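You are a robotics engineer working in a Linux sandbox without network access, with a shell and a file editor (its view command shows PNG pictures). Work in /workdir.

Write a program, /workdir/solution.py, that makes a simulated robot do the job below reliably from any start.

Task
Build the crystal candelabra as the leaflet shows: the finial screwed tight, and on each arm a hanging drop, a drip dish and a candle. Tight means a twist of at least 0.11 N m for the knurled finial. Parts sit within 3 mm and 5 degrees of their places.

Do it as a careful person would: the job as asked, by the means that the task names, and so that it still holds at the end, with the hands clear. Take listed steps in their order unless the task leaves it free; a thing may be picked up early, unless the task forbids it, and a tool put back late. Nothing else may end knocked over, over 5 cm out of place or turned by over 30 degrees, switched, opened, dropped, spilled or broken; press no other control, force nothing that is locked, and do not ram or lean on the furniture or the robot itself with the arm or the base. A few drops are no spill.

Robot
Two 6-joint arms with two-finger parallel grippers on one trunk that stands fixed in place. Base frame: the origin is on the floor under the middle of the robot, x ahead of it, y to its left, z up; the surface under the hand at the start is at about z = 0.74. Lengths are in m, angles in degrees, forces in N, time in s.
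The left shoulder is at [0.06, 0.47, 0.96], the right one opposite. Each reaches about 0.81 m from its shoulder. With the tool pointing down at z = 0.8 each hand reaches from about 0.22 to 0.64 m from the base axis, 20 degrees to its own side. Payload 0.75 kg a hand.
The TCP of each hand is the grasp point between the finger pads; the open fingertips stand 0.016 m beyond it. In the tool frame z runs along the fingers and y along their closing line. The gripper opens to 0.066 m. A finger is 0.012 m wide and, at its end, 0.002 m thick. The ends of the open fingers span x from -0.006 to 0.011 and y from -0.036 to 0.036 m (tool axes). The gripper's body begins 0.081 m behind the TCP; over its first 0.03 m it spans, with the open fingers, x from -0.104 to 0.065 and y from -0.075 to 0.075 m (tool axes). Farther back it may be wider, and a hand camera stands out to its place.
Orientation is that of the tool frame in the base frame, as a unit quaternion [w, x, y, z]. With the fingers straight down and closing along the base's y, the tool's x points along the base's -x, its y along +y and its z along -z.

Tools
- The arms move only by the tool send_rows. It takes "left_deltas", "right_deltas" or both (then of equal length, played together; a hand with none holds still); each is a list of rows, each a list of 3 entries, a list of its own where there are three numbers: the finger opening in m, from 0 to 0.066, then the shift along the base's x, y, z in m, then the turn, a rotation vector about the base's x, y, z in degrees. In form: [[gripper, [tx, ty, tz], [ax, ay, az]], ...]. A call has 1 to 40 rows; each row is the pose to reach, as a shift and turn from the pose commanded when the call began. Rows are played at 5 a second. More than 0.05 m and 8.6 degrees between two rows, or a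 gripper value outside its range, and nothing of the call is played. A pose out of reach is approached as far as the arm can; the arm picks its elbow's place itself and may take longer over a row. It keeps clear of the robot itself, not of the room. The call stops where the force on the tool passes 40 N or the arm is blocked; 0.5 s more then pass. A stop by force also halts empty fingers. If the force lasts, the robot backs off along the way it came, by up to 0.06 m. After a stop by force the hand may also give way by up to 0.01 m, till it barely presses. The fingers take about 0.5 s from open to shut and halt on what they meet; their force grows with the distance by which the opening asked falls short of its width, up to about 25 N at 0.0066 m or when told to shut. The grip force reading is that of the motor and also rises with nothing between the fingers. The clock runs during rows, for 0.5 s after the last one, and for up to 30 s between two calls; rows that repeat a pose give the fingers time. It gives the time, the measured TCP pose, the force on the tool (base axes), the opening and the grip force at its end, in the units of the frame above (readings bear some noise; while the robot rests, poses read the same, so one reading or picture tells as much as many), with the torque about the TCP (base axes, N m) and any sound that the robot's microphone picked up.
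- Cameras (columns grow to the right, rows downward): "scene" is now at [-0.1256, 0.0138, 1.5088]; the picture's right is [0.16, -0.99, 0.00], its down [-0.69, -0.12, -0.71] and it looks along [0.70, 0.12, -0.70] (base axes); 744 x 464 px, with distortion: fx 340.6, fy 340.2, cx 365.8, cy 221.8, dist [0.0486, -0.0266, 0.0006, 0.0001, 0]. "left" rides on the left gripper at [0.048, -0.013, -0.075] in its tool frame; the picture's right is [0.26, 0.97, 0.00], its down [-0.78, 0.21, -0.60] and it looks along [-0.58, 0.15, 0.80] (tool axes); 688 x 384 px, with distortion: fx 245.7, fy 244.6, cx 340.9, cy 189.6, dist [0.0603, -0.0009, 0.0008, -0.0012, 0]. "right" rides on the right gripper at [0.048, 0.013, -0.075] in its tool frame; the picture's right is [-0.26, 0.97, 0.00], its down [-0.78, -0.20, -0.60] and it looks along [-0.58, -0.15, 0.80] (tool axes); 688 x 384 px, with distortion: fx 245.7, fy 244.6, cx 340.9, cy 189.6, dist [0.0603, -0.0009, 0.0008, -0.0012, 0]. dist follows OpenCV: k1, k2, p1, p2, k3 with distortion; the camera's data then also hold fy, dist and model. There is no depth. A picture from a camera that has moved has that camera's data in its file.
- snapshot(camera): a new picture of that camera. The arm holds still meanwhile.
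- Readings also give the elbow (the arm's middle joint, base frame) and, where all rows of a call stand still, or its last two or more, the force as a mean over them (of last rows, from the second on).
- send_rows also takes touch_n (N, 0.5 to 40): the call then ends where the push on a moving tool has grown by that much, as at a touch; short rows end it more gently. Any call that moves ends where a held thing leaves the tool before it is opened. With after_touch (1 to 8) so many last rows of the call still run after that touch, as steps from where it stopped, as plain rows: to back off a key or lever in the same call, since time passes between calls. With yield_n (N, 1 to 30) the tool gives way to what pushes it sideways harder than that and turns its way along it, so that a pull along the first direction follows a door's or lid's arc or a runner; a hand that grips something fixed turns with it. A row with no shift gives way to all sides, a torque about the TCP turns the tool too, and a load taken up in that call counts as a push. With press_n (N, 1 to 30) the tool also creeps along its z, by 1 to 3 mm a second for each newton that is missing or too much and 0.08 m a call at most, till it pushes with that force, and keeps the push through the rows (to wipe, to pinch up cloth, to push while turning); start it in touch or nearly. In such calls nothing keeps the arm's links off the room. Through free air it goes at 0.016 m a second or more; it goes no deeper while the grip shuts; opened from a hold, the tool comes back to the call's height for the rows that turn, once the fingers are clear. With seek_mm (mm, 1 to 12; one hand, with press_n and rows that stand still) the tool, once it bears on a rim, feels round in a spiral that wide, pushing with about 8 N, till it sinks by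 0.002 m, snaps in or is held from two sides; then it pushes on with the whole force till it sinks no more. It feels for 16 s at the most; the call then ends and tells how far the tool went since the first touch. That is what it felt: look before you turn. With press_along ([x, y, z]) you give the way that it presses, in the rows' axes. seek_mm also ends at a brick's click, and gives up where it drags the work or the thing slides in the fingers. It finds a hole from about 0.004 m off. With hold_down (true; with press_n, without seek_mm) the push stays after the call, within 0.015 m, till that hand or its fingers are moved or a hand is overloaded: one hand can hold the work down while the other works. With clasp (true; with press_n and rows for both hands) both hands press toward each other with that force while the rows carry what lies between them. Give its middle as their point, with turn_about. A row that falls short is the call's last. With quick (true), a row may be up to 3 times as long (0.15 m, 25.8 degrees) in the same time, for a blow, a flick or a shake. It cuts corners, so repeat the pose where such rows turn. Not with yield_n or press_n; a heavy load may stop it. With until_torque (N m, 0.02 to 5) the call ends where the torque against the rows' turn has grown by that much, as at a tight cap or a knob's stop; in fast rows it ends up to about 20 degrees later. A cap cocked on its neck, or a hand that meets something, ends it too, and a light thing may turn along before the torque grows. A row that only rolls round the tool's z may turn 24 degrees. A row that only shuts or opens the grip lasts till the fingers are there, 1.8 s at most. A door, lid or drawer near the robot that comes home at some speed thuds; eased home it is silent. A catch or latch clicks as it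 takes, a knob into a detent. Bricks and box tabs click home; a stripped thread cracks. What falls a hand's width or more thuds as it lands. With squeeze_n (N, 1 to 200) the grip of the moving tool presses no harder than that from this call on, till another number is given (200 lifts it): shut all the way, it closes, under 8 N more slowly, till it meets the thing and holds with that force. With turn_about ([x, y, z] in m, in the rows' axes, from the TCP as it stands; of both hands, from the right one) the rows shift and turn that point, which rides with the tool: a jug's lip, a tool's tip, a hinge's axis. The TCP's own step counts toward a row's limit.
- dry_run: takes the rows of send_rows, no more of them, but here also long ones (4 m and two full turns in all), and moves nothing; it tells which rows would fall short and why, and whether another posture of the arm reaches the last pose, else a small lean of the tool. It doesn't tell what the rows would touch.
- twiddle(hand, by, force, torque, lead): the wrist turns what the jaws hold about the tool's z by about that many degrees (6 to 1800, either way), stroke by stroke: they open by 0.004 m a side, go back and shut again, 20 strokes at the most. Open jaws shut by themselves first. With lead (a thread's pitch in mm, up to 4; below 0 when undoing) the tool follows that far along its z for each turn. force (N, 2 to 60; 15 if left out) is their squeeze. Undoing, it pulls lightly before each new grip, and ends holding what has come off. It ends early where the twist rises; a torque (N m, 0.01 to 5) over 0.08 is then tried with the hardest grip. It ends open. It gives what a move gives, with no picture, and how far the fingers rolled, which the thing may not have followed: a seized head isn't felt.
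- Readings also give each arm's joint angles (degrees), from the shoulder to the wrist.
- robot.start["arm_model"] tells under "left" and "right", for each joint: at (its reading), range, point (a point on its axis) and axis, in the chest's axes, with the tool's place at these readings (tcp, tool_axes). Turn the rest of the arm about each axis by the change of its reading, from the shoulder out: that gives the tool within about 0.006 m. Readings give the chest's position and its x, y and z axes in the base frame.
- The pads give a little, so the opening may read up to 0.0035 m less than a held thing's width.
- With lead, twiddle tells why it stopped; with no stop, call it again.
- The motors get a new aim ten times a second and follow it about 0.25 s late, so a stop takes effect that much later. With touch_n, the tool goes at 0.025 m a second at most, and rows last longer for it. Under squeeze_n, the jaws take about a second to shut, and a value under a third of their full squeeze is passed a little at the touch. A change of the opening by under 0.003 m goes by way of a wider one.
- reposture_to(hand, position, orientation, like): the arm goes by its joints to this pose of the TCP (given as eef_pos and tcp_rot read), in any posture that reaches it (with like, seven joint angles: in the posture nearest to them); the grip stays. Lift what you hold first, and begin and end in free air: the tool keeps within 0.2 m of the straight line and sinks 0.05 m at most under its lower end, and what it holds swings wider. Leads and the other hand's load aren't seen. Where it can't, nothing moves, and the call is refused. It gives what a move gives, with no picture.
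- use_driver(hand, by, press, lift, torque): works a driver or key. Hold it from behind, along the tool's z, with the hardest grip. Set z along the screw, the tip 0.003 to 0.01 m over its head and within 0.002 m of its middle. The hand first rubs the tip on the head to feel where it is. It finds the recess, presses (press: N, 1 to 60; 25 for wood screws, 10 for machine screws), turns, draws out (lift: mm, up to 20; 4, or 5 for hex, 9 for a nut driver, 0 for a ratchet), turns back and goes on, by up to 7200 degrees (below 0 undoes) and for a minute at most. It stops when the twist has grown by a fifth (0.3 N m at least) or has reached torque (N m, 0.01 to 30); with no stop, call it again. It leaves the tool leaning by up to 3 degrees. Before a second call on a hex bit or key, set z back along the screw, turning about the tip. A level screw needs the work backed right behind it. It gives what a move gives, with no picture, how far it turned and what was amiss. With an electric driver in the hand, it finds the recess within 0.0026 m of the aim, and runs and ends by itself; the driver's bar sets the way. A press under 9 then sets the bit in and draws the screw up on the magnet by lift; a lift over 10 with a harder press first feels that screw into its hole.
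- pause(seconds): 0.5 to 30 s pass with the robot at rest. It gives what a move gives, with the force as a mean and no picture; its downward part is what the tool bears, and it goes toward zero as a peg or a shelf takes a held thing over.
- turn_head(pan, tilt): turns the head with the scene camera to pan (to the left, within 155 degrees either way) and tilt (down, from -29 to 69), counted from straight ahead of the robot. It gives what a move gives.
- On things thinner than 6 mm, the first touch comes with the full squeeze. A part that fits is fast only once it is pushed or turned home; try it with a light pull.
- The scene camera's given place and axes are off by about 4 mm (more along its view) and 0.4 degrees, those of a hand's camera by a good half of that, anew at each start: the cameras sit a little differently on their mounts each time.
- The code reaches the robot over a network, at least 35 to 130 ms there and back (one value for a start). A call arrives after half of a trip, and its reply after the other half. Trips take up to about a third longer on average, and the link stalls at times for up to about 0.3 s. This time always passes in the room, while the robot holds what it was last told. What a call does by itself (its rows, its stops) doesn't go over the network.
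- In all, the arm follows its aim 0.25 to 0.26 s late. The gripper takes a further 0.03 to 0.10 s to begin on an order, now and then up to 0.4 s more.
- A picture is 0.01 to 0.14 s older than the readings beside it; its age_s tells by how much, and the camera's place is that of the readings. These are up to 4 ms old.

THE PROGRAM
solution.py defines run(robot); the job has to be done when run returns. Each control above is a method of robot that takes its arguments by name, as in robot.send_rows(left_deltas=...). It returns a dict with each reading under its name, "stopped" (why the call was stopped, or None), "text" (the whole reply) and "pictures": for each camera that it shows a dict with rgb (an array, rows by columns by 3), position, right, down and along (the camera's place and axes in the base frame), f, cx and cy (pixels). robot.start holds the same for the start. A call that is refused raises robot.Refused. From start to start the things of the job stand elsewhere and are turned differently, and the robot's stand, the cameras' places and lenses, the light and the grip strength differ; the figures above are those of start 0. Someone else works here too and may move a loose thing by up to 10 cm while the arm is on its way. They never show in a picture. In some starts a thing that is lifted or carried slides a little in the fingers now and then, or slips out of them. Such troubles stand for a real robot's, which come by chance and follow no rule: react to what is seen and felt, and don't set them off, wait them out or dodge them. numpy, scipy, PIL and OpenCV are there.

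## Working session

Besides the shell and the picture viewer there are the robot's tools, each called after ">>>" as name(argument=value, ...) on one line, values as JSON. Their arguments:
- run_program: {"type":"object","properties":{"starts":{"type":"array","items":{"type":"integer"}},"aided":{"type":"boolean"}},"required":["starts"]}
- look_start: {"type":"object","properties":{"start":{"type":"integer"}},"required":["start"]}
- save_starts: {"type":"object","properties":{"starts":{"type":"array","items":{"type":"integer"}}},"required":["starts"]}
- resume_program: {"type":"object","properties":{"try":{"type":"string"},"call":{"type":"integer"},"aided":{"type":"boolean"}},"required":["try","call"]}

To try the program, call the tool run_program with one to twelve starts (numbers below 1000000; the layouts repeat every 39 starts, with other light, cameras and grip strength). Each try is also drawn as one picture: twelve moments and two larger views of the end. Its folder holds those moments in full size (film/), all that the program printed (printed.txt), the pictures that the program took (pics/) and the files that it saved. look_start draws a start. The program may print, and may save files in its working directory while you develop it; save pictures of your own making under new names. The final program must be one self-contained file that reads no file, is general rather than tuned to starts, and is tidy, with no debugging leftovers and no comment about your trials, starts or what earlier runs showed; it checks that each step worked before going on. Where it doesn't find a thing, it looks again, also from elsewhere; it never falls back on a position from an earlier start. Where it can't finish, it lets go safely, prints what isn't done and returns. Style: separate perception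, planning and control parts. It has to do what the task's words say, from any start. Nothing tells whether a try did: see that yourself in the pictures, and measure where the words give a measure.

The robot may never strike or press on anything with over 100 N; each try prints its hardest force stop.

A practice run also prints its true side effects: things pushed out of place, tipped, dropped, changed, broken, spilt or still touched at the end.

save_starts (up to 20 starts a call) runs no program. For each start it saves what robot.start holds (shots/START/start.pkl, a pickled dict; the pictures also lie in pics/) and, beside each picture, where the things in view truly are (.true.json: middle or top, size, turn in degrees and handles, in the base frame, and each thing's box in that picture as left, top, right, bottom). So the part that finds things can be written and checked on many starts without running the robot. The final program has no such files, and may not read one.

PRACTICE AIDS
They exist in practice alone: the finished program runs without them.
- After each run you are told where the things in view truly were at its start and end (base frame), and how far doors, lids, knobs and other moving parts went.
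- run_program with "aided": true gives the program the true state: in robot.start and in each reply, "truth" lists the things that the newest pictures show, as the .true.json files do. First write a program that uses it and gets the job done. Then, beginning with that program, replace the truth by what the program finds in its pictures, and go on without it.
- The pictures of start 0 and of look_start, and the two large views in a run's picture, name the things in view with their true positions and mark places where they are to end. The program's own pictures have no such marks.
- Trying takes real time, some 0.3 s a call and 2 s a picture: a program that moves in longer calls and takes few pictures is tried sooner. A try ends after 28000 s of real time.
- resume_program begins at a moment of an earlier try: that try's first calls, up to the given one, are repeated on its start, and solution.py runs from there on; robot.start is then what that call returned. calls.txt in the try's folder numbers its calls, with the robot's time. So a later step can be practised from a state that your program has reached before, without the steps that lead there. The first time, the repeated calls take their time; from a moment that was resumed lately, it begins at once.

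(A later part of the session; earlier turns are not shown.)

```bash
cd /workdir; cat src/30_pictures.py src/32_world.py
```

```text
# ======================================================================================================================
# Perception: pictures and model edges
# ======================================================================================================================

CELL, PLAN_CORNER, PLAN_SHAPE = 0.003, np.array([0.12, -0.75]), (240, 540)  # the floor plan covers the arms' reach


def ramp(values, low, high):
    return np.clip((values - low) / (high - low), 0, 1).astype(np.float32)


def sample(image, places):
    places = np.asarray(places, np.float32)
    return cv2.remap(image, places[..., 0], places[..., 1], cv2.INTER_LINEAR, borderMode=cv2.BORDER_REPLICATE)


def given_frame(data):
    """The camera frame that comes with a picture."""
    u, _, v = np.linalg.svd(np.array([data["right"], data["down"], data["along"]], float).T)
    return pose(data["position"], u @ v)


class Picture:
    """An undistorted picture, its colour cues, and how the arms stood when it was taken."""

    def __init__(self, camera, data, postures):
        self.camera, self.postures = camera, postures
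        self.focal, self.centre = np.array([data["f"], data["fy"]]), np.array([data["cx"], data["cy"]])
        self.size = np.array(data["rgb"].shape[1::-1])
        matrix = np.array([[data["f"], 0, data["cx"]], [0, data["fy"], data["cy"]], [0, 0, 1]])
        source = cv2.initUndistortRectifyMap(matrix, np.array(data["dist"], float), None, matrix,
                                             tuple(self.size.tolist()), cv2.CV_32FC2)[0]
        self.rgb = cv2.remap(np.ascontiguousarray(data["rgb"]), source, None, cv2.INTER_CUBIC,
                             borderMode=cv2.BORDER_REPLICATE)
        self.valid = ((source > 3) & (source < self.size - 4)).all(-1)
        self.lab = cv2.cvtColor(self.rgb.astype(np.float32) / 255, cv2.COLOR_RGB2Lab) * np.float32([0.6, 1, 1])
        self.cues = self.colour_cues()
        self.slopes = {}

    def colour_cues(self):
        """For some materials, how much each pixel looks like it, from 0 to 1."""
        smooth = cv2.GaussianBlur(self.rgb.astype(np.float32), (0, 0), 0.6)
        red, green, blue = np.moveaxis(np.log(smooth + 6), -1, 0)
        yellow = 2 * green - red - blue
        plain = self.valid & (np.abs(yellow - 0.07) < 0.12) & (smooth[..., 0] > 110) & (smooth[..., 0] < 250)
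        yellow -= np.median(yellow[plain]) if plain.mean() > 0.02 else 0.07
        lit, clipped = ramp(smooth.max(-1), 45, 75), ramp(smooth[..., 0], 246, 254)
        brass = ramp(yellow - 0.07 * clipped, 0.07, 0.2) * lit
        streak = ramp(cv2.morphologyEx(smooth[..., 1], cv2.MORPH_TOPHAT, np.ones((11, 11))), 15, 45) * ramp(red - blue, 0.03, 0.1)
        shine = np.maximum(streak, ramp(smooth[..., 1], 236, 250)) * (0.4 + 0.5 * cv2.dilate(brass, np.ones((9, 9))))
        return {BRASS: np.maximum(brass, shine),
                PINK: ramp(-yellow, 0.1, 0.25) * lit,
                SHADE: ramp(-smooth.max(-1), -130, -70)}

    @cached_property
    def warmth(self):
        """The log of red over blue: high on wood, low on wax and below zero on the boards."""
        smooth = cv2.GaussianBlur(self.rgb.astype(np.float32), (0, 0), 1.0)
        return np.log((smooth[..., 0] + 20) / (smooth[..., 2] + 20))

    def likely(self, material):
        """A cue to search by; wax is told from the wood around it."""
        if material != CREAM:
            return self.cues[material]
        wood = np.percentile(self.warmth[self.valid & (self.lab[..., 0] > 30)], 70)
        return ramp(wood - self.warmth, 0.06, 0.14) * ramp(self.warmth, -0.05, 0.03) * ramp(self.lab[..., 0], 30, 38)

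    def project(self, points):
        return points[..., :2] / np.maximum(points[..., 2:], 1e-3) * self.focal + self.centre

    def shows(self, pixels):
        inside = ((pixels > 0) & (pixels < self.size - 1)).all(-1)
        column, row = np.moveaxis(np.where(inside[..., None], pixels + 0.5, 0).astype(int), -1, 0)
        return inside & self.valid[row, column]

    def slope_map(self, material):
        """Per pixel: the direction of any edge as a double angle, and the slope of the material's cue."""
        if material not in self.slopes:
            slope = lambda image, *way: cv2.Sobel(cv2.GaussianBlur(image, (0, 0), 1.0), -1, *way) / 8
            if material is None:
                gx, gy = slope(self.lab, 1, 0), slope(self.lab, 0, 1)
                xx, xy, yy = (gx * gx).sum(-1), (gx * gy).sum(-1), (gy * gy).sum(-1)
                layers = np.dstack([xx - yy, 2 * xy]) / (xx + yy + 2)[..., None]
            else:
                layers = 5 * np.dstack([slope(self.cues[material], 1, 0), slope(self.cues[material], 0, 1)])
            self.slopes[material] = cv2.GaussianBlur(layers * self.valid[..., None], (0, 0), 1.3)
        return self.slopes[material]


@dataclass
class Outline:
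    """Points on the edges that a model shows to a camera."""
    points: np.ndarray  # in the model's frame
    pixels: np.ndarray
    normals: np.ndarray  # in the picture, pointing away from the nearer face
    rim: np.ndarray  # true on the silhouette, false on creases
    material: np.ndarray

    def __len__(self):
        return len(self.points)

    def __getitem__(self, which):
        return Outline(*(values[which] for values in vars(self).values()))


class View:
    """A picture with its camera's frame and the things that stand in the way in it."""

    def __init__(self, picture, frame, solids=(), balls=np.zeros((0, 4))):
        self.picture, self.frame, self.to_camera = picture, frame, inverse(frame)
        self.screens = {key: self.facets(mesh, place) for key, mesh, place in solids if self.may_show(mesh, place)}
        self.balls = np.c_[apply(self.to_camera, balls[:, :3]), balls[:, 3]]

    def pixels(self, points):
        return self.picture.project(apply(self.to_camera, points))

    def on_level(self, pixels, height):
        """Where the rays through pixels meet a level plane."""
        rays = np.insert((pixels - self.picture.centre) / self.picture.focal, 2, 1, axis=-1) @ self.frame[:3, :3].T
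        return self.frame[:3, 3] + rays * (height - self.frame[2, 3]) / np.minimum(rays[..., 2:], -1e-3)

    def from_above(self, image, height):
        """An image of this view, laid onto the cells of the floor plan at a height."""
        plane = self.to_camera[:3] @ np.c_[[CELL, 0, 0, 0], [0, CELL, 0, 0], [*PLAN_CORNER, height, 1]]
        matrix = (np.r_[np.c_[np.diag(self.picture.focal), self.picture.centre], [Z]] @ plane)[:, [1, 0, 2]]
        return cv2.warpPerspective(image, matrix, PLAN_SHAPE[::-1], flags=cv2.WARP_INVERSE_MAP | cv2.INTER_LINEAR)

    def may_show(self, mesh, place):
        middle = apply(self.to_camera @ place, mesh.middle)
        spread = (self.picture.size / 2 + 10) / self.picture.focal
        return bool((np.abs(middle[:2]) - spread * middle[2] < mesh.radius * np.hypot(1, spread)).all())

    def facets(self, mesh, place):
        """The triangles that face the camera, as rows of (column, row, depth), and their materials."""
        local = self.to_camera @ place
        facing = mesh.normals @ inverse(local)[:3, 3] > mesh.offsets
        vertices = apply(local, mesh.vertices)
        facing &= (vertices[mesh.faces, 2] > 0.004).all(1)
        return np.c_[self.picture.project(vertices), vertices[:, 2]][mesh.faces[facing]], mesh.material[facing]

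    def hidden(self, pixels, depths, own, key):
        """Which points lie behind the model's own triangles, other things or the robot."""
        facets = np.concatenate([own] + [screen[0] for other, screen in self.screens.items() if other is not key])
        low, high = facets[..., :2].min(1), facets[..., :2].max(1)
        near = (high > pixels.min(0)).all(1) & (low < pixels.max(0)).all(1) & (facets[..., 2].min(1) < depths.max())
        facets, low, high = facets[near], low[near], high[near]
        column, row = pixels.T[..., None]
        i, j = np.nonzero((column > low[:, 0]) & (column < high[:, 0]) & (row > low[:, 1]) & (row < high[:, 1]))
        spokes = facets[j, :, :2] - pixels[i, None]
        shares = spokes[:, [1, 2, 0], 0] * spokes[:, [2, 0, 1], 1] - spokes[:, [1, 2, 0], 1] * spokes[:, [2, 0, 1], 0]
        shares /= shares.sum(1, keepdims=True) + 1e-12
        covered = np.zeros(len(pixels), bool)
        covered[i[(shares > 0).all(1) & ((shares / facets[j, :, 2]).sum(1) > 1 / (depths[i] - 0.0008))]] = True
        rays = unit(np.insert((pixels - self.picture.centre) / self.picture.focal, 2, 1, axis=1))
        along = rays @ self.balls[:, :3].T
        aside = (self.balls[:, :3] ** 2).sum(1) - along ** 2
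        return covered | ((aside < self.balls[:, 3] ** 2) & (along > 0) & (along < (depths / rays[:, 2])[:, None])).any(1)

    def outline(self, mesh, place, key=None, most=260):
        """Evenly spaced points on the model's visible edges."""
        local = self.to_camera @ place
        facing = mesh.normals @ inverse(local)[:3, 3] > mesh.offsets
        first, second = facing[mesh.beside].T
        vertices = apply(local, mesh.vertices)
        edges = np.flatnonzero(((first != second) | (first & mesh.sharp)) & (vertices[mesh.edges, 2] > 0.03).any(1))
        ends = vertices[mesh.edges[edges]]
        behind = np.maximum(0.03 - ends[..., 2:], 0) / np.maximum(np.abs(ends[:, ::-1, 2:] - ends[..., 2:]), 1e-9)
        ends = ends + behind * (ends[:, ::-1] - ends)
        runs = np.diff(self.picture.project(ends), axis=1)[:, 0]
        marks = np.r_[0, np.cumsum(np.linalg.norm(runs, axis=1))]
        at = np.arange(1, marks[-1], np.clip(marks[-1] / most, 2, 8))
        k = np.searchsorted(marks, at) - 1
        share = (at - marks[k]) / (marks[k + 1] - marks[k])
        weights = np.c_[1 - share, share] / ends[k, :, 2]
        points = (ends[k] * weights[..., None]).sum(1) / weights.sum(1, keepdims=True)
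        pixels, normals = self.picture.project(points), unit(runs[k])[:, ::-1] * [1, -1]
        faces = np.where(first[edges], *mesh.beside[edges].T)[k]
        inward = self.picture.project(0.98 * points + 0.02 * vertices[mesh.faces[faces]].mean(1)) - pixels
        normals *= np.where((inward * normals).sum(1) > 0, -1, 1)[:, None]
        line = Outline(apply(inverse(local), points), pixels, normals, (first != second)[edges][k], mesh.material[faces])
        shown = self.picture.shows(pixels)
        line, depths = line[shown], points[shown, 2]
        if not len(line):
            return line
        beside = line.pixels + 0.3 * line.normals * line.rim[:, None]
        return line[~self.hidden(beside, depths, self.facets(mesh, place)[0], key)]

    def flow(self, points, pivot):
        """How the pixels of points move with a small shift and a small turn about the pivot: (n, 2, 6)."""
        seen = apply(self.to_camera, points)
        rows = self.frame[:3, :2].T - (seen[:, :2] / seen[:, 2:])[..., None] * self.frame[:3, 2]
        rows = rows * (self.picture.focal / seen[:, 2:])[..., None]
        return np.concatenate([rows, np.cross((points - pivot)[:, None], rows)], axis=-1)

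    def edges_near(self, line, reach):
        """For each outline point: how far along its normal the likeliest edge lies, and how clear that edge is."""
        steps = np.arange(-reach - 2, reach + 2.01, 0.5)
        places = line.pixels[:, None] + line.normals[:, None] * steps[:, None]
        sideways = 1.2 * line.normals[:, None, ::-1] * [1, -1]
        colours = sum(sample(self.picture.lab, places + k * sideways) for k in (-1, 0, 1)) / 3
        contrast = np.linalg.norm(colours[:, 6:-2] - colours[:, 2:-6], axis=-1)
        merit = np.minimum(contrast, 16) / 16
        for material in set(line.material) & set(self.picture.cues):
            mine = line.material == material
            cue = sample(self.picture.cues[material], places[mine])
            inner, outer = np.maximum(cue[:, :-8], cue[:, 2:-6]), cue[:, 8:]
            merit[mine] *= 0.3 + 0.7 * inner + np.maximum(inner - outer, 0) * line.rim[mine, None]
        steps = steps[4:-4]
        merit[:, 1:-1] *= (contrast[:, 1:-1] >= contrast[:, 2:]) & (contrast[:, 1:-1] > contrast[:, :-2])
        k = 1 + (merit * np.exp(-(steps / reach) ** 2))[:, 1:-1].argmax(1)
        rows = np.arange(len(line))
        before, peak, after = (contrast[rows, k + d] for d in (-1, 0, 1))
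        offsets = steps[k] + np.clip(0.25 * (before - after) / np.minimum(before - 2 * peak + after, -1e-6), -0.5, 0.5)
        return offsets, ramp(peak, 2, 8) * ramp(merit[rows, k], 0.05, 0.45) * np.where(line.material == GLASS, 0.3, 1)

    def likeness(self, line, pixels):
        """How well the outline matches the picture when its points lie at other pixels; one value for each set."""
        nx, ny = line.normals.T
        score = np.einsum("kni,ni->k", sample(self.picture.slope_map(None), pixels), np.c_[nx * nx - ny * ny, 2 * nx * ny])
        for material in set(line.material[line.rim]) & set(self.picture.cues):
            mine = line.rim & (line.material == material)
            score -= np.einsum("kni,ni->k", sample(self.picture.slope_map(material), pixels[:, mine]), line.normals[mine])
        return score


def best_sample(score, mean, root, rounds=6, count=500):
    """Cross-entropy search for the best vector near mean; root scales unit noise, and far-off vectors cost a little."""
    random = np.random.default_rng(0)
    centre, spread = np.zeros(root.shape[1]), np.eye(root.shape[1]) * 1.3
    for _ in range(rounds):
        noise = centre + random.normal(size=(count, len(centre))) @ spread.T
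        best = noise[np.argsort(0.004 * (noise ** 2).sum(1) - score(mean + noise @ root.T))[:count // 20]]
        centre, spread = best[:count // 60].mean(0), np.linalg.cholesky(0.8 * np.cov(best.T) + 0.12 * spread @ spread.T)
    return mean + root @ centre


@dataclass
class Fit:
    frame: np.ndarray
    step: np.ndarray  # the shift of the model's middle, and the turn about it, from the first guess
    information: np.ndarray
    pull: np.ndarray  # the information vector that belongs to it
    surprise: float  # the step's squared size in units of the spread
    points: int  # visible outline points
    support: float  # their share that lies on an edge in the picture
    colour: float  # their share that has the right colour on its inner side
    doubt: float  # how many pixels wide the search was


def fit_model(kind, guess, spread, views, key=None):
    """Moves a model from the guess, within the spread (a 6 x 6 covariance), onto the edges in the views."""
    mesh, middle = kind.mesh, apply(guess, kind.mesh.middle)
    moved = lambda step: shifted(turned_about(guess, rotation(step[3:]), middle), step[:3])
    lines = [(view, view.outline(mesh, guess, key)) for view in views if view.may_show(mesh, guess)]
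    lines = [(view, line) for view, line in lines if len(line) >= 8]
    if not lines:
        return None
    flows = [view.flow(apply(guess, line.points), middle) for view, line in lines]
    doubt = max(np.sqrt(np.einsum("nai,ij,naj->n", flow, spread, flow).mean()) for flow in flows)
< truncated lines 262-300 >
...e of the arms' errors, the cameras' mounts and the places of all things
# ======================================================================================================================


def spread_of(shift, turn):
    """A 6 x 6 covariance from standard deviations in mm and degrees, each one value or three."""
    return np.diag(np.r_[np.broadcast_to(shift, 3) * MM, np.radians(np.broadcast_to(turn, 3))] ** 2)


def turned_spread(spread, turn):
    both = np.kron(np.eye(2), turn)
    return both @ spread @ both.T


def lever(offset):
    """Carries a small shift and turn to a point at that offset."""
    return np.block([[np.eye(3), -skew(offset)], [np.zeros((3, 3)), np.eye(3)]])


@dataclass(eq=False)
class Body:
    """A thing or a camera, placed on its parent: another body, a limb, or the room if None."""
    kind: Kind
    local: np.ndarray
    parent: object = None
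    slots: slice = None
    misses: int = 0  # pictures in a row that should have shown it there and did not

    @property
    def frame(self):
        return self.local if self.parent is None else self.parent.frame @ self.local

    @property
    def middle(self):
        return apply(self.frame, self.kind.mesh.middle)

    @property
    def root(self):
        return self.parent.root if isinstance(self.parent, Body) else self.parent or self

    def correct(self, error):
        self.local = nudged(self.local, error)

    def motion(self, point, size):
        """How the estimate's errors shift and turn this body, taken at a point: a 6 x size matrix."""
        rows = np.zeros((6, size)) if self.parent is None else self.parent.motion(point, size)
        axes = np.eye(3) if self.parent is None else self.parent.frame[:3, :3]
        rows[:, self.slots] = lever(point - self.frame[:3, 3]) @ np.kron(np.eye(2), axes)
        return rows


class Limb:
    """An arm as it truly stands: its readings, the joints' zero errors, its base's shift and a little play."""
    PLAY = spread_of(0.5, 0.15)
    SPREAD = block_diag(np.diag(np.radians([1.0, 0.4, 0.5, 3.2, 1.8, 1.5]) ** 2), 0.005 ** 2 * np.eye(3), PLAY)

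    def __init__(self, side, joints, opening):
        self.side, self.joints, self.opening = side, joints, opening
        self.zeros, self.base, self.play, self.slots = np.zeros(6), np.zeros(3), np.zeros(6), None

    @property
    def frame(self):
        return nudged(self.linkage(self.joints)[0], self.play)

    def linkage(self, joints):
        tools, elbows = linkage(self.side, joints + self.zeros)
        return shifted(tools, self.base), elbows + self.base

    def joints_for(self, tools):
        """The readings at which the tool is truly at these frames, and their room to the limits."""
        joints = joints_for(self.side, pose(tools[..., :3, 3] - self.base - self.play[:3],
                                            rotation(-self.play[3:]) @ tools[..., :3, :3]))[0]
        return joints - self.zeros, np.minimum(joint_room(joints - self.zeros), joints[..., 2] - STRETCHED)

    def spheres(self, joints, opening):
        """The centres and radii of spheres over gripper and forearm, for an array of postures."""
        tools, elbows = self.linkage(joints)
        hand = hand_spheres(opening)
        centres = apply(tools, hand[:, :3])
        forearm = centres[..., -1:, :] + (elbows[..., None, :] - centres[..., -1:, :]) * np.linspace(0.13, 1, 7)[:, None]
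        return np.concatenate([centres, forearm], axis=-2), np.r_[hand[:, 3], [0.04] * 7]

    def correct(self, error):
        self.zeros, self.base, self.play = self.zeros + np.degrees(error[:6]), self.base + error[6:9], self.play + error[9:]

    def motion(self, point, size):
        tools = self.linkage(self.joints + np.r_[np.zeros((1, 6)), 0.01 * np.eye(6)])[0]
        by_joint = np.array([difference(tool, tools[0]) for tool in tools[1:]]).T / np.radians(0.01)
        rows = np.zeros((6, size))
        rows[:, self.slots] = lever(point - tools[0, :3, 3]) @ np.c_[by_joint, np.eye(6)[:, :3], np.eye(6)]
        return rows


def finger_mesh(opening, margin=0.0):
    """Both fingers in the tool frame; with a margin, also their knuckles."""
    def section(z):
        x0, x1, y0, y1 = np.array(finger_section(z * MM)) / MM + np.array([-1, 1, -0.4, 1]) * margin
        return [(x1, y1, z), (x0, y0 + 0.45 * (y1 - y0), z), (x0, y0, z), (x1, y0, z)]
    pieces = [skin([section(-55), section(14.2 + margin), np.mean(section(14.2 + margin), axis=0) + np.zeros((4, 3))], SHADE)]
    if margin:
        pieces.append(box((-20, 26), (4, 35), (-70, -35), SHADE))
    pieces = [(vertices + [0, opening / MM / 2, 0], faces, material) for vertices, faces, material in pieces]
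    return Mesh(*pieces, *[(vertices * [1, -1, 1], faces[:, ::-1], material) for vertices, faces, material in pieces])


class World:
    """A Kalman filter over limbs, cameras and things, fed with model fits in pictures."""

    def __init__(self, postures):
        self.covariance = np.zeros((0, 0))
        self.nodes, self.bodies, self.cameras = [], [], {}
        self.limbs = {side: self.enrol(Limb(side, *postures[side]), Limb.SPREAD) for side in SIDES}

    def enrol(self, node, spread):
        node.slots = slice(len(self.covariance), len(self.covariance) + len(spread))
        self.covariance = block_diag(self.covariance, spread)
        self.nodes.append(node)
        return node

    def mount_camera(self, name, local):
        spread = spread_of(4.5, 0.45) if name == "scene" else spread_of(2.0, 0.25)
        self.cameras[name] = self.enrol(Body(None, local, self.limbs.get(name)), spread)

    def add(self, kind, frame, spread):
        self.bodies.append(self.enrol(Body(kind, frame), spread))
        return self.bodies[-1]

    def remove(self, body):
        for child in [other for other in self.bodies if other.parent is body]:
            self.attach(child, None)
        self.bodies.remove(body)

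    def all(self, *kinds):
        return [body for body in self.bodies if body.kind in kinds]

    def missing(self, kind):
        return kind.count - len(self.all(kind))

    def crowded(self, kind, frame):
        """Whether a part at this frame would be inside another part or the table."""
        points = apply(frame, kind.core)
        return points[:, 2].min() < TABLE - 0.005 or any(
            (body.kind.distance(apply(inverse(body.frame), points)) < 0.002).mean() > 0.15 for body in self.all(STAND, *PARTS))

    def floor(self, points):
        """The height of table or board under each point."""
        on_board = [(np.abs(apply(inverse(board.frame), points)[..., :2]) < BOARD_HALF).all(-1)
                    for board in self.all(ARM_BOARD, CANDLE_BOARD)]
        return np.where(np.any(on_board, axis=0), BOARD_TOP, TABLE)

    def on_the_table(self, points):
        """Whether points are surely over the table: within the reach of both boards, front to back and side to side."""
        corners = [apply(board.frame, board.kind.mesh.vertices)[:, :2] for board in self.all(ARM_BOARD, CANDLE_BOARD)]
        low, high = np.array([each.min(0) for each in corners]), np.array([each.max(0) for each in corners])
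        return ((points[..., :2] > (low[:, 0].max(), low[:, 1].min())) & (points[..., :2] < (high[:, 0].min(), high[:, 1].max()))).all(-1)

    def near_the_work(self, points):
        corners = np.concatenate([apply(body.frame, body.kind.mesh.vertices) for body in self.all(STAND, ARM_BOARD, CANDLE_BOARD)])
        return ((points > corners.min(0) - 0.24) & (points < corners.max(0) + 0.24)).all(-1)

    def relative_motion(self, node, reference, point):
        size = len(self.covariance)
        return node.motion(point, size) - (0 if reference is None else reference.motion(point, size))

    def fuse(self, rows, information, pull, floor):
        shared = self.covariance @ rows.T
        gain = shared @ np.linalg.inv(np.eye(len(rows)) + information @ (rows @ shared + floor))
        error = gain @ pull
        self.covariance -= gain @ information @ shared.T
        self.covariance = (self.covariance + self.covariance.T) / 2
        for node in self.nodes:
            node.correct(error[node.slots])

    def loosen(self, body, spread):
        """The body may have moved on its parent by that much, in the room's axes and about its middle."""
        axes = np.eye(3) if body.parent is None else body.parent.frame[:3, :3]
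        carry = lever(body.frame[:3, 3] - body.middle)
        self.covariance[body.slots, body.slots] += turned_spread(carry @ spread @ carry.T, axes.T)

    @staticmethod
    def play(body, pivot, spread):
        """The spread of a movement of the body, given at a pivot frame and in its axes, as loosen takes it."""
        carry = lever(body.middle - pivot[:3, 3])
        return carry @ turned_spread(spread, pivot[:3, :3]) @ carry.T

    def grip(self, limb, body, grasp):
        """The shutting fingers have drawn the gripped stretch into their middle plane, and now carry the body."""
        self.attach(body, limb)
        self.loosen(body, self.play(body, limb.frame @ pose(PAD), spread_of([0.6, 2.5, 0.6], [3, 1.5, 2.5])))
        spot, closing = apply(body.frame @ grasp.frame, PAD), limb.frame[:3, 1]
        axis = body.frame[:3, :3] @ grasp.axis
        rows = block_diag(closing, np.cross(axis, closing)) @ self.relative_motion(body, limb, spot)
        information = np.diag([0.0004 ** -2, 0.02 ** -2])
        self.fuse(rows, information, information @ [closing @ (limb.frame[:3, 3] - spot), -closing @ axis], 0)

    def place(self, body, local, spread):
        """Forgets what was known of the body's place on its parent: it is now here, within a spread in its own axes."""
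        body.local = local
        self.covariance[body.slots] = self.covariance[:, body.slots] = 0
        self.covariance[body.slots, body.slots] = turned_spread(spread, local[:3, :3])

    def attach(self, body, parent):
        """From now on the body moves with this parent."""
        frame, base = body.frame, np.eye(4) if parent is None else parent.frame
        change = np.eye(len(self.covariance))
        change[body.slots] = np.kron(np.eye(2), base[:3, :3].T) @ self.relative_motion(body, parent, frame[:3, 3])
        self.covariance = change @ self.covariance @ change.T
        body.parent, body.local = parent, inverse(base) @ frame

    def set_postures(self, postures):
        """New readings; what was known of an arm's play fades with the way that it has gone."""
        for side, (joints, opening) in postures.items():
            limb = self.limbs[side]
            kept = np.exp(-np.abs(joints - limb.joints).max() / 30)
            play = slice(limb.slots.stop - 6, limb.slots.stop)
            self.covariance[play] *= kept
            self.covariance[:, play] *= kept
            self.covariance[play, play] += (1 - kept ** 2) * Limb.PLAY
            limb.joints, limb.opening, limb.play = joints, opening, kept * limb.play

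    def postures(self):
        return {side: (limb.joints, limb.opening) for side, limb in self.limbs.items()}

    def view(self, picture, without=()):
        """The picture with the camera and the things where they are now believed to have been."""
        camera = self.cameras[picture.camera]
        solids = [(body, body.kind.mesh, body.frame) for body in self.bodies if body not in without]
        balls, frame = [], camera.local
        for side, (joints, opening) in picture.postures.items():
            limb = self.limbs[side]
            tool = limb.frame if np.array_equal(joints, limb.joints) else limb.linkage(joints)[0]
            if camera.parent is limb:
                frame = tool @ camera.local
                solids.append((limb, finger_mesh(opening, 1.2), tool))
            else:
                balls.append(np.c_[limb.spheres(joints, opening)])
        return View(picture, frame, solids, np.concatenate(balls))

    def measure(self, view, body, slack=np.zeros((6, 6))):
        """Fits a body that may have moved by the slack, and learns from a sound fit. Returns the fit and whether it was."""
        camera = self.cameras[view.picture.camera]
        view.frame, view.to_camera = camera.frame, inverse(camera.frame)
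        sight = body.middle - view.frame[:3, 3]
        floor = turned_spread(spread_of(length(sight) * np.array([0.8, 0.8, 2.5]), 0.012 / body.kind.mesh.radius),
                              aligning(Z, sight))
        rows = self.relative_motion(body, camera, body.middle)
        spread = rows @ self.covariance @ rows.T + 4 * floor
        fit = fit_model(body.kind, body.frame, spread + slack, [view], body)
        sound = (fit is not None and fit.support > 0.45 and fit.colour > 0.55 - 0.3 * ramp(fit.support, 0.68, 0.85)
                 and fit.surprise < 30 and fit.points * fit.support > min(4 * fit.doubt, 40))
        if sound:
            if fit.step @ fit.information @ np.linalg.solve(np.eye(6) + spread @ fit.information, fit.step) > 12:
                self.loosen(body, slack)
            self.fuse(rows, fit.information, fit.pull, floor + np.diag((0.03 * fit.step) ** 2))
            view.screens[body] = view.facets(body.kind.mesh, body.frame)
        return fit, sound

    def observe(self, picture, slacks={}):
        """Learns from a fresh picture: from the things that show most first, and from those with a slack last."""
        view, seen = self.view(picture), {}
        shown = {body: len(view.outline(body.kind.mesh, body.frame, body, 1)) for body in self.bodies if body in view.screens
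                 and (picture.camera == "scene" or length(body.middle - view.frame[:3, 3]) - body.kind.mesh.radius < 0.35)}
        for body in sorted(shown, key=lambda body: (body in slacks, -shown[body])):
            fit, sound = self.measure(view, body, slacks.get(body, np.zeros((6, 6))))
            if not sound and body in slacks:
                fit, sound = self.measure(view, body, 12 * slacks[body])
            if sound:
                body.misses, seen[body] = 0, fit
            elif fit is not None and fit.points > 25 and fit.support * fit.colour < 0.3:
                body.misses += 1
        return seen

    def observe_fingers(self, picture):
        """The fingers' outline tells where the camera sits on its hand."""
        camera = self.cameras[picture.camera]
        fingers = Kind("fingers", finger_mesh(camera.parent.opening), round=False)
        knuckles = [(None, Mesh(box((-20, 26), (-80, 80), (-70, -33), SHADE)), camera.parent.frame)]
        rows = self.relative_motion(camera.parent, camera, apply(camera.parent.frame, fingers.mesh.middle))
        floor = spread_of(0.4, 0.2)
        fit = fit_model(fingers, camera.parent.frame, rows @ self.covariance @ rows.T + floor,
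                        [View(picture, camera.frame, knuckles)], fingers)
        if fit is not None and fit.support > 0.35:
            self.fuse(rows, fit.information, fit.pull, floor)
        return fit
```

```bash
cd /workdir; cat src/40_finding.py
```

```text
# ======================================================================================================================
# Perception: finding things
# ======================================================================================================================

LAYERS = TABLE + CELL * np.arange(0.5, 42)


def find_boards(view):
    """The two blue boards, as (kind, frame); the one with more blocks in the right places is the candle board."""
    warmth = view.picture.warmth
    blue = ramp(np.percentile(warmth, 1) - warmth, -0.2, -0.1)
    plan = view.from_above(blue, BOARD_TOP) > 0.5
    count, labels, stats, _ = cv2.connectedComponentsWithStats(ndimage.binary_opening(plan, iterations=2).astype(np.uint8))
    frames = []
    for label in 1 + np.argsort(-stats[1:, cv2.CC_STAT_AREA])[:2]:
        corners = cv2.boxPoints(cv2.minAreaRect(np.argwhere(labels == label).astype(np.float32))) * CELL + PLAN_CORNER
        short, long = sorted([corners[1] - corners[0], corners[2] - corners[1]], key=length)
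        if abs(length(short) - 0.24) < 0.05 and abs(length(long) - 0.32) < 0.06:
            frames.append(pose((*corners.mean(0), TABLE), about(Z, wrapped(heading(long), 180) - 90)))
    if len(frames) < 2:
        return []
    blocks = np.array([holder[:3, 3] + 0.015 * Z for kind in (DROP, CANDLE) for holder in HOLDERS[kind]])
    frames.sort(key=lambda frame: sample(blue, view.pixels(apply(frame, blocks))[None]).mean())
    return list(zip((CANDLE_BOARD, ARM_BOARD), frames))


def find_leaflet(view):
    """The frame at the middle of the leaflet's lower edge, with z up the card: where paper meets the table."""
    grid = lambda ys, zs: np.array(list(itertools.product([0], ys, zs)))
    across, lean = np.linspace(-0.95, 0.95, 16) * LEAFLET_HALF, about(Y, LEAFLET_LEAN)
    face = grid(across, [0.006, 0.016, 0.03]) @ lean.T
    around = np.r_[grid(across, [0.006, 0.016]) @ about(Y, -90).T,
                   grid(np.array([-1.15, -1.06, 1.06, 1.15]) * LEAFLET_HALF, [0.01, 0.03, 0.05]) @ lean.T]
    places = np.array(list(itertools.product(np.arange(0.5, 0.86, 0.008), np.arange(-0.25, 0.36, 0.02), [TABLE])))
    frames = pose(places[:, None], turns_about(2, np.arange(-18, 19, 3))).reshape(-1, 4, 4)
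    warmth = view.picture.warmth
    wood = np.percentile(view.from_above(warmth, TABLE)[100:200, 150:350], 70)
    paper = ramp(wood - warmth, 0.04, 0.16) * ramp(warmth, -0.15, -0.05) * (1 - view.picture.cues[SHADE])
    on, off = (sample(paper, view.pixels(apply(frames, points))).mean(1) for points in (face, around))
    return frames[np.argmax(on - off)] @ pose(turn=lean)


def find_stand(view):
    """The place on the table where the stand's outline matches best."""
    steps = np.array(list(itertools.product(*[np.arange(-0.05, 0.05, 0.004)] * 2, [0])))
    options = []
    for x, y in itertools.product(np.arange(0.3, 0.71, 0.1), np.arange(-0.4, 0.51, 0.1)):
        line = view.outline(STAND.mesh, pose((x, y, TABLE)))
        if len(line) > 30:
            places = steps + (x, y, TABLE)
            scores = view.likeness(line, view.pixels(places[:, None] + line.points)) / len(line)
            options.append((scores.max(), places[scores.argmax()]))
    return pose(max(options, key=lambda option: option[0])[1])


def socket_turn(views, stand):
    """By how much the stand must be turned for its sockets to lie on the dark spots of the hub, and how dark they are."""
    turns = np.arange(-60, 60, 2.0)
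    spots = np.concatenate([apply(socket, np.outer([-0.003, 0, 0.003], X)) for socket in SOCKETS])
    points = apply(stand.frame @ pose(turn=turns_about(2, turns)), spots)
    darkness = np.zeros(len(turns))
    for view in views:
        pixels = view.pixels(points)
        depths = apply(view.to_camera, points)[..., 2]
        seen = view.picture.shows(pixels) & ~view.hidden(pixels.reshape(-1, 2), depths.ravel(), np.zeros((0, 3, 3)),
                                                         stand).reshape(depths.shape)
        if seen.mean() > 0.5:
            light = sample(view.picture.lab[..., 0], pixels)
            darkness += (seen * (1 - light / np.median(light[seen]))).mean(1)
    return turns[darkness.argmax()], darkness.max()


def arms_turn(view, stand, arms):
    """By how much the stand must be turned for the arms on it to match the picture."""
    def score(turn):
        frames = [stand.frame @ pose(turn=about(Z, turn)) @ arm.local for arm in arms]
        lines = [view.outline(ARM.mesh, frame, arm) for frame, arm in zip(frames, arms)]
        return sum(view.likeness(line, line.pixels[None])[0] for line in lines if len(line))
    half = 60 if len(arms) == 3 else 180
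    return max(np.arange(-half, half, 2.0), key=score)


class Search:
    """Finds loose parts: colours in several pictures vote for cells over the table, and edges decide on the poses."""

    def __init__(self, world, pictures):
        self.world, self.views = world, [world.view(picture) for picture in pictures]
        self.free = [view.picture.valid.astype(np.uint8) for view in self.views]
        for view, free in zip(self.views, self.free):
            pixels = np.moveaxis(np.indices(free.shape)[::-1], 0, -1)
            free[(pixels - view.picture.centre) / view.picture.focal @ view.frame[2, :2] > -view.frame[2, 2]] = 0
            for screen in view.screens.values():
                self.explain(free, *screen)
            for ball in view.balls[view.balls[:, 2] > 0.02]:
                cv2.circle(free, view.picture.project(ball[:3]).astype(int).tolist(),
                           int(view.picture.focal[0] * ball[3] / ball[2]), 0, -1)

    @staticmethod
    def explain(free, facets, materials):
        """Takes the pixels of a known thing out of the vote; parts may lie on the boards."""
        for corners in np.rint(np.clip(facets[materials != BLUE, :, :2], -3e4, 3e4)).astype(np.int32):
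            cv2.fillConvexPoly(free, corners, 0)

    def votes(self, material):
        """For each cell, from -1 to 1, how well the pictures agree that it holds an unknown thing of this material."""
        total = np.zeros((len(LAYERS),) + PLAN_SHAPE + (2,), np.float32)
        for view, free in zip(self.views, self.free):
            cue = view.picture.likely(material)
            image = np.dstack([2 * cue - 1, np.ones_like(cue)]) * cv2.erode(free, np.ones((3, 3), np.uint8))[..., None]
            for layer, height in zip(total, LAYERS):
                layer += view.from_above(image, height)
        return total[..., 0] / (total[..., 1] + 1.2)

    def spots(self, votes, most=8):
        """The middles of the densest clusters of votes."""
        cells = np.pad(np.maximum(votes - 0.15, 0), [(0, -size % 3) for size in votes.shape])
        density = ndimage.gaussian_filter(cells.reshape(-1, 3, cells.shape[1] // 3, 3, cells.shape[2] // 3, 3).mean((1, 3, 5)), 0.7)
        peaks = np.argwhere((density == ndimage.maximum_filter(density, 3)) & (density > 0.012))
        peaks = peaks[np.argsort(-density[tuple(peaks.T)])]
        places = np.roll(3 * peaks + 1, -1, axis=1) * CELL + (*PLAN_CORNER, LAYERS[0])
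        return places[self.world.near_the_work(places)][:most]

    def proposals(self, kind):
        """Poses that put the part's body into the votes, the best first."""
        votes = self.votes(kind.material)
        spots, core, random = self.spots(votes), kind.core, np.random.default_rng(0)
        if not len(spots):
            return []

        def score(frames):
            points = apply(frames, core)
            cells = np.rint((points - (*PLAN_CORNER, LAYERS[0])) / CELL).astype(int)
            cells = np.clip(np.roll(cells, 1, axis=-1), 0, np.array(votes.shape) - 1)
            return np.where(points[..., 2] < TABLE - 0.002, -1, votes[tuple(np.moveaxis(cells, -1, 0))]).mean(-1)

        def rested(frames):
            """Round parts come to lie on what is under them."""
            points = apply(frames, kind.shell)
            return shifted(frames, np.multiply.outer((self.world.floor(points) - points[..., 2]).max(-1), Z)) if kind.round else frames

        turns = kind.resting_turns
        thickest = core[(np.linalg.norm(core - core[:, None], axis=-1) < 0.016).sum(1).argmax()]
        frames = rested(pose(spots[:, None] - turns @ thickest, turns).reshape(-1, 4, 4))
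        frames = distinct(kind, frames[np.argsort(-score(frames))[:400]], 0.012, 40)
        for size in np.geomspace(1, 0.2, 10):
            steps = random.normal(size=(len(frames), 30, 6)) * size * np.r_[[0.005] * 3, kind.wobble]
            steps[:, 0] = 0
            spins = Rotation.from_rotvec(steps[..., 3:].reshape(-1, 3)).as_matrix().reshape(len(frames), -1, 3, 3)
            turns = spins @ frames[:, None, :3, :3]
            middles = apply(frames, kind.mesh.middle[None])
            trials = rested(pose(middles + steps[..., :3] - turns @ kind.mesh.middle, turns))
            frames = trials[np.arange(len(frames)), score(trials).argmax(1)]
        scores = score(frames)
        order = np.argsort(-scores)
        return list(distinct(kind, frames[order[scores[order] > -0.15]], 0.012, 10))

    def verdict(self, kind, guess, spread):
        """The fit from this guess in the nearest views, and its merit from 0 to 1."""
        middle = apply(guess, kind.mesh.middle)
        views = [view for view in self.views if view.picture.shows(view.pixels(middle))]
        fit = fit_model(kind, guess, spread, sorted(views, key=lambda view: length(view.frame[:3, 3] - middle))[:5])
        if fit is None:
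            return 0, None
        points = apply(fit.frame, kind.shell)
        afloat = ramp(abs((points[:, 2] - self.world.floor(points)).min()), 0.003, 0.008)
        odd = afloat + kind.round * (fit.frame[2, 2] < -0.7)
        return fit.support * fit.colour ** 0.7 * fit.points / (fit.points + 5) * 0.85 ** odd, fit

    def accept(self, kind, fit):
        body = self.world.add(kind, fit.frame, spread_of(0.01, 0.01))
        self.world.loosen(body, spread_of(2.5, 0.06 / kind.mesh.radius) + 4 * np.linalg.inv(
            fit.information + np.linalg.inv(spread_of(5, 5))))
        for view, free in zip(self.views, self.free):
            if view.may_show(kind.mesh, fit.frame):
                view.screens[body] = view.facets(kind.mesh, fit.frame)
                self.explain(free, *view.screens[body])

    def in_holders(self, kind):
        for board in self.world.all(ARM_BOARD if kind is ARM else CANDLE_BOARD):
            for holder in HOLDERS[kind]:
                merit, fit = self.verdict(kind, board.frame @ holder, spread_of([2, 2, 1], 2))
                if merit > 0.4 and self.world.missing(kind) and not self.world.crowded(kind, fit.frame):
                    self.accept(kind, fit)

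    def anywhere(self, kind, enough):
        """Takes the fits that explain the most edges first, and tries again with what is left."""
        wanted = None
        while 0 < self.world.missing(kind) != wanted:
            wanted = self.world.missing(kind)
            verdicts = [self.verdict(kind, guess, spread_of(2.5, 0.15 / kind.mesh.radius)) for guess in self.proposals(kind)]
            for _, fit in sorted([((merit - 0.4) * fit.points ** 0.3, fit) for merit, fit in verdicts if merit > enough],
                                 key=lambda verdict: -verdict[0]):
                if self.world.missing(kind) and not self.world.crowded(kind, fit.frame):
                    self.accept(kind, fit)

    def unexplained(self):
        """Spots that have the colour of a missing part."""
        materials = {kind.material for kind in PARTS if self.world.missing(kind)}
        return [spot for material in sorted(materials) for spot in self.spots(self.votes(material), 3)]

    def run(self, enough):
        for kind in HOLDERS:
            if self.world.missing(kind):
                self.in_holders(kind)
        for kind in (ARM, COLUMN, DISH, FINIAL, DROP, CANDLE):
            self.anywhere(kind, enough)


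def distinct(kind, frames, apart, most):
    """The frames, without those that put the part much where an earlier one does."""
    marks = apply(frames, kind.mesh.middle + kind.mesh.radius * (np.array([Z, -Z]) if kind.round else np.r_[np.eye(3), [-X]]))
    chosen, free = [], np.ones(len(frames), bool)
    while free.any() and len(chosen) < most:
        chosen.append(free.argmax())
        free &= np.linalg.norm(marks - marks[chosen[-1]], axis=-1).max(1) > apart
    return frames[chosen]
```

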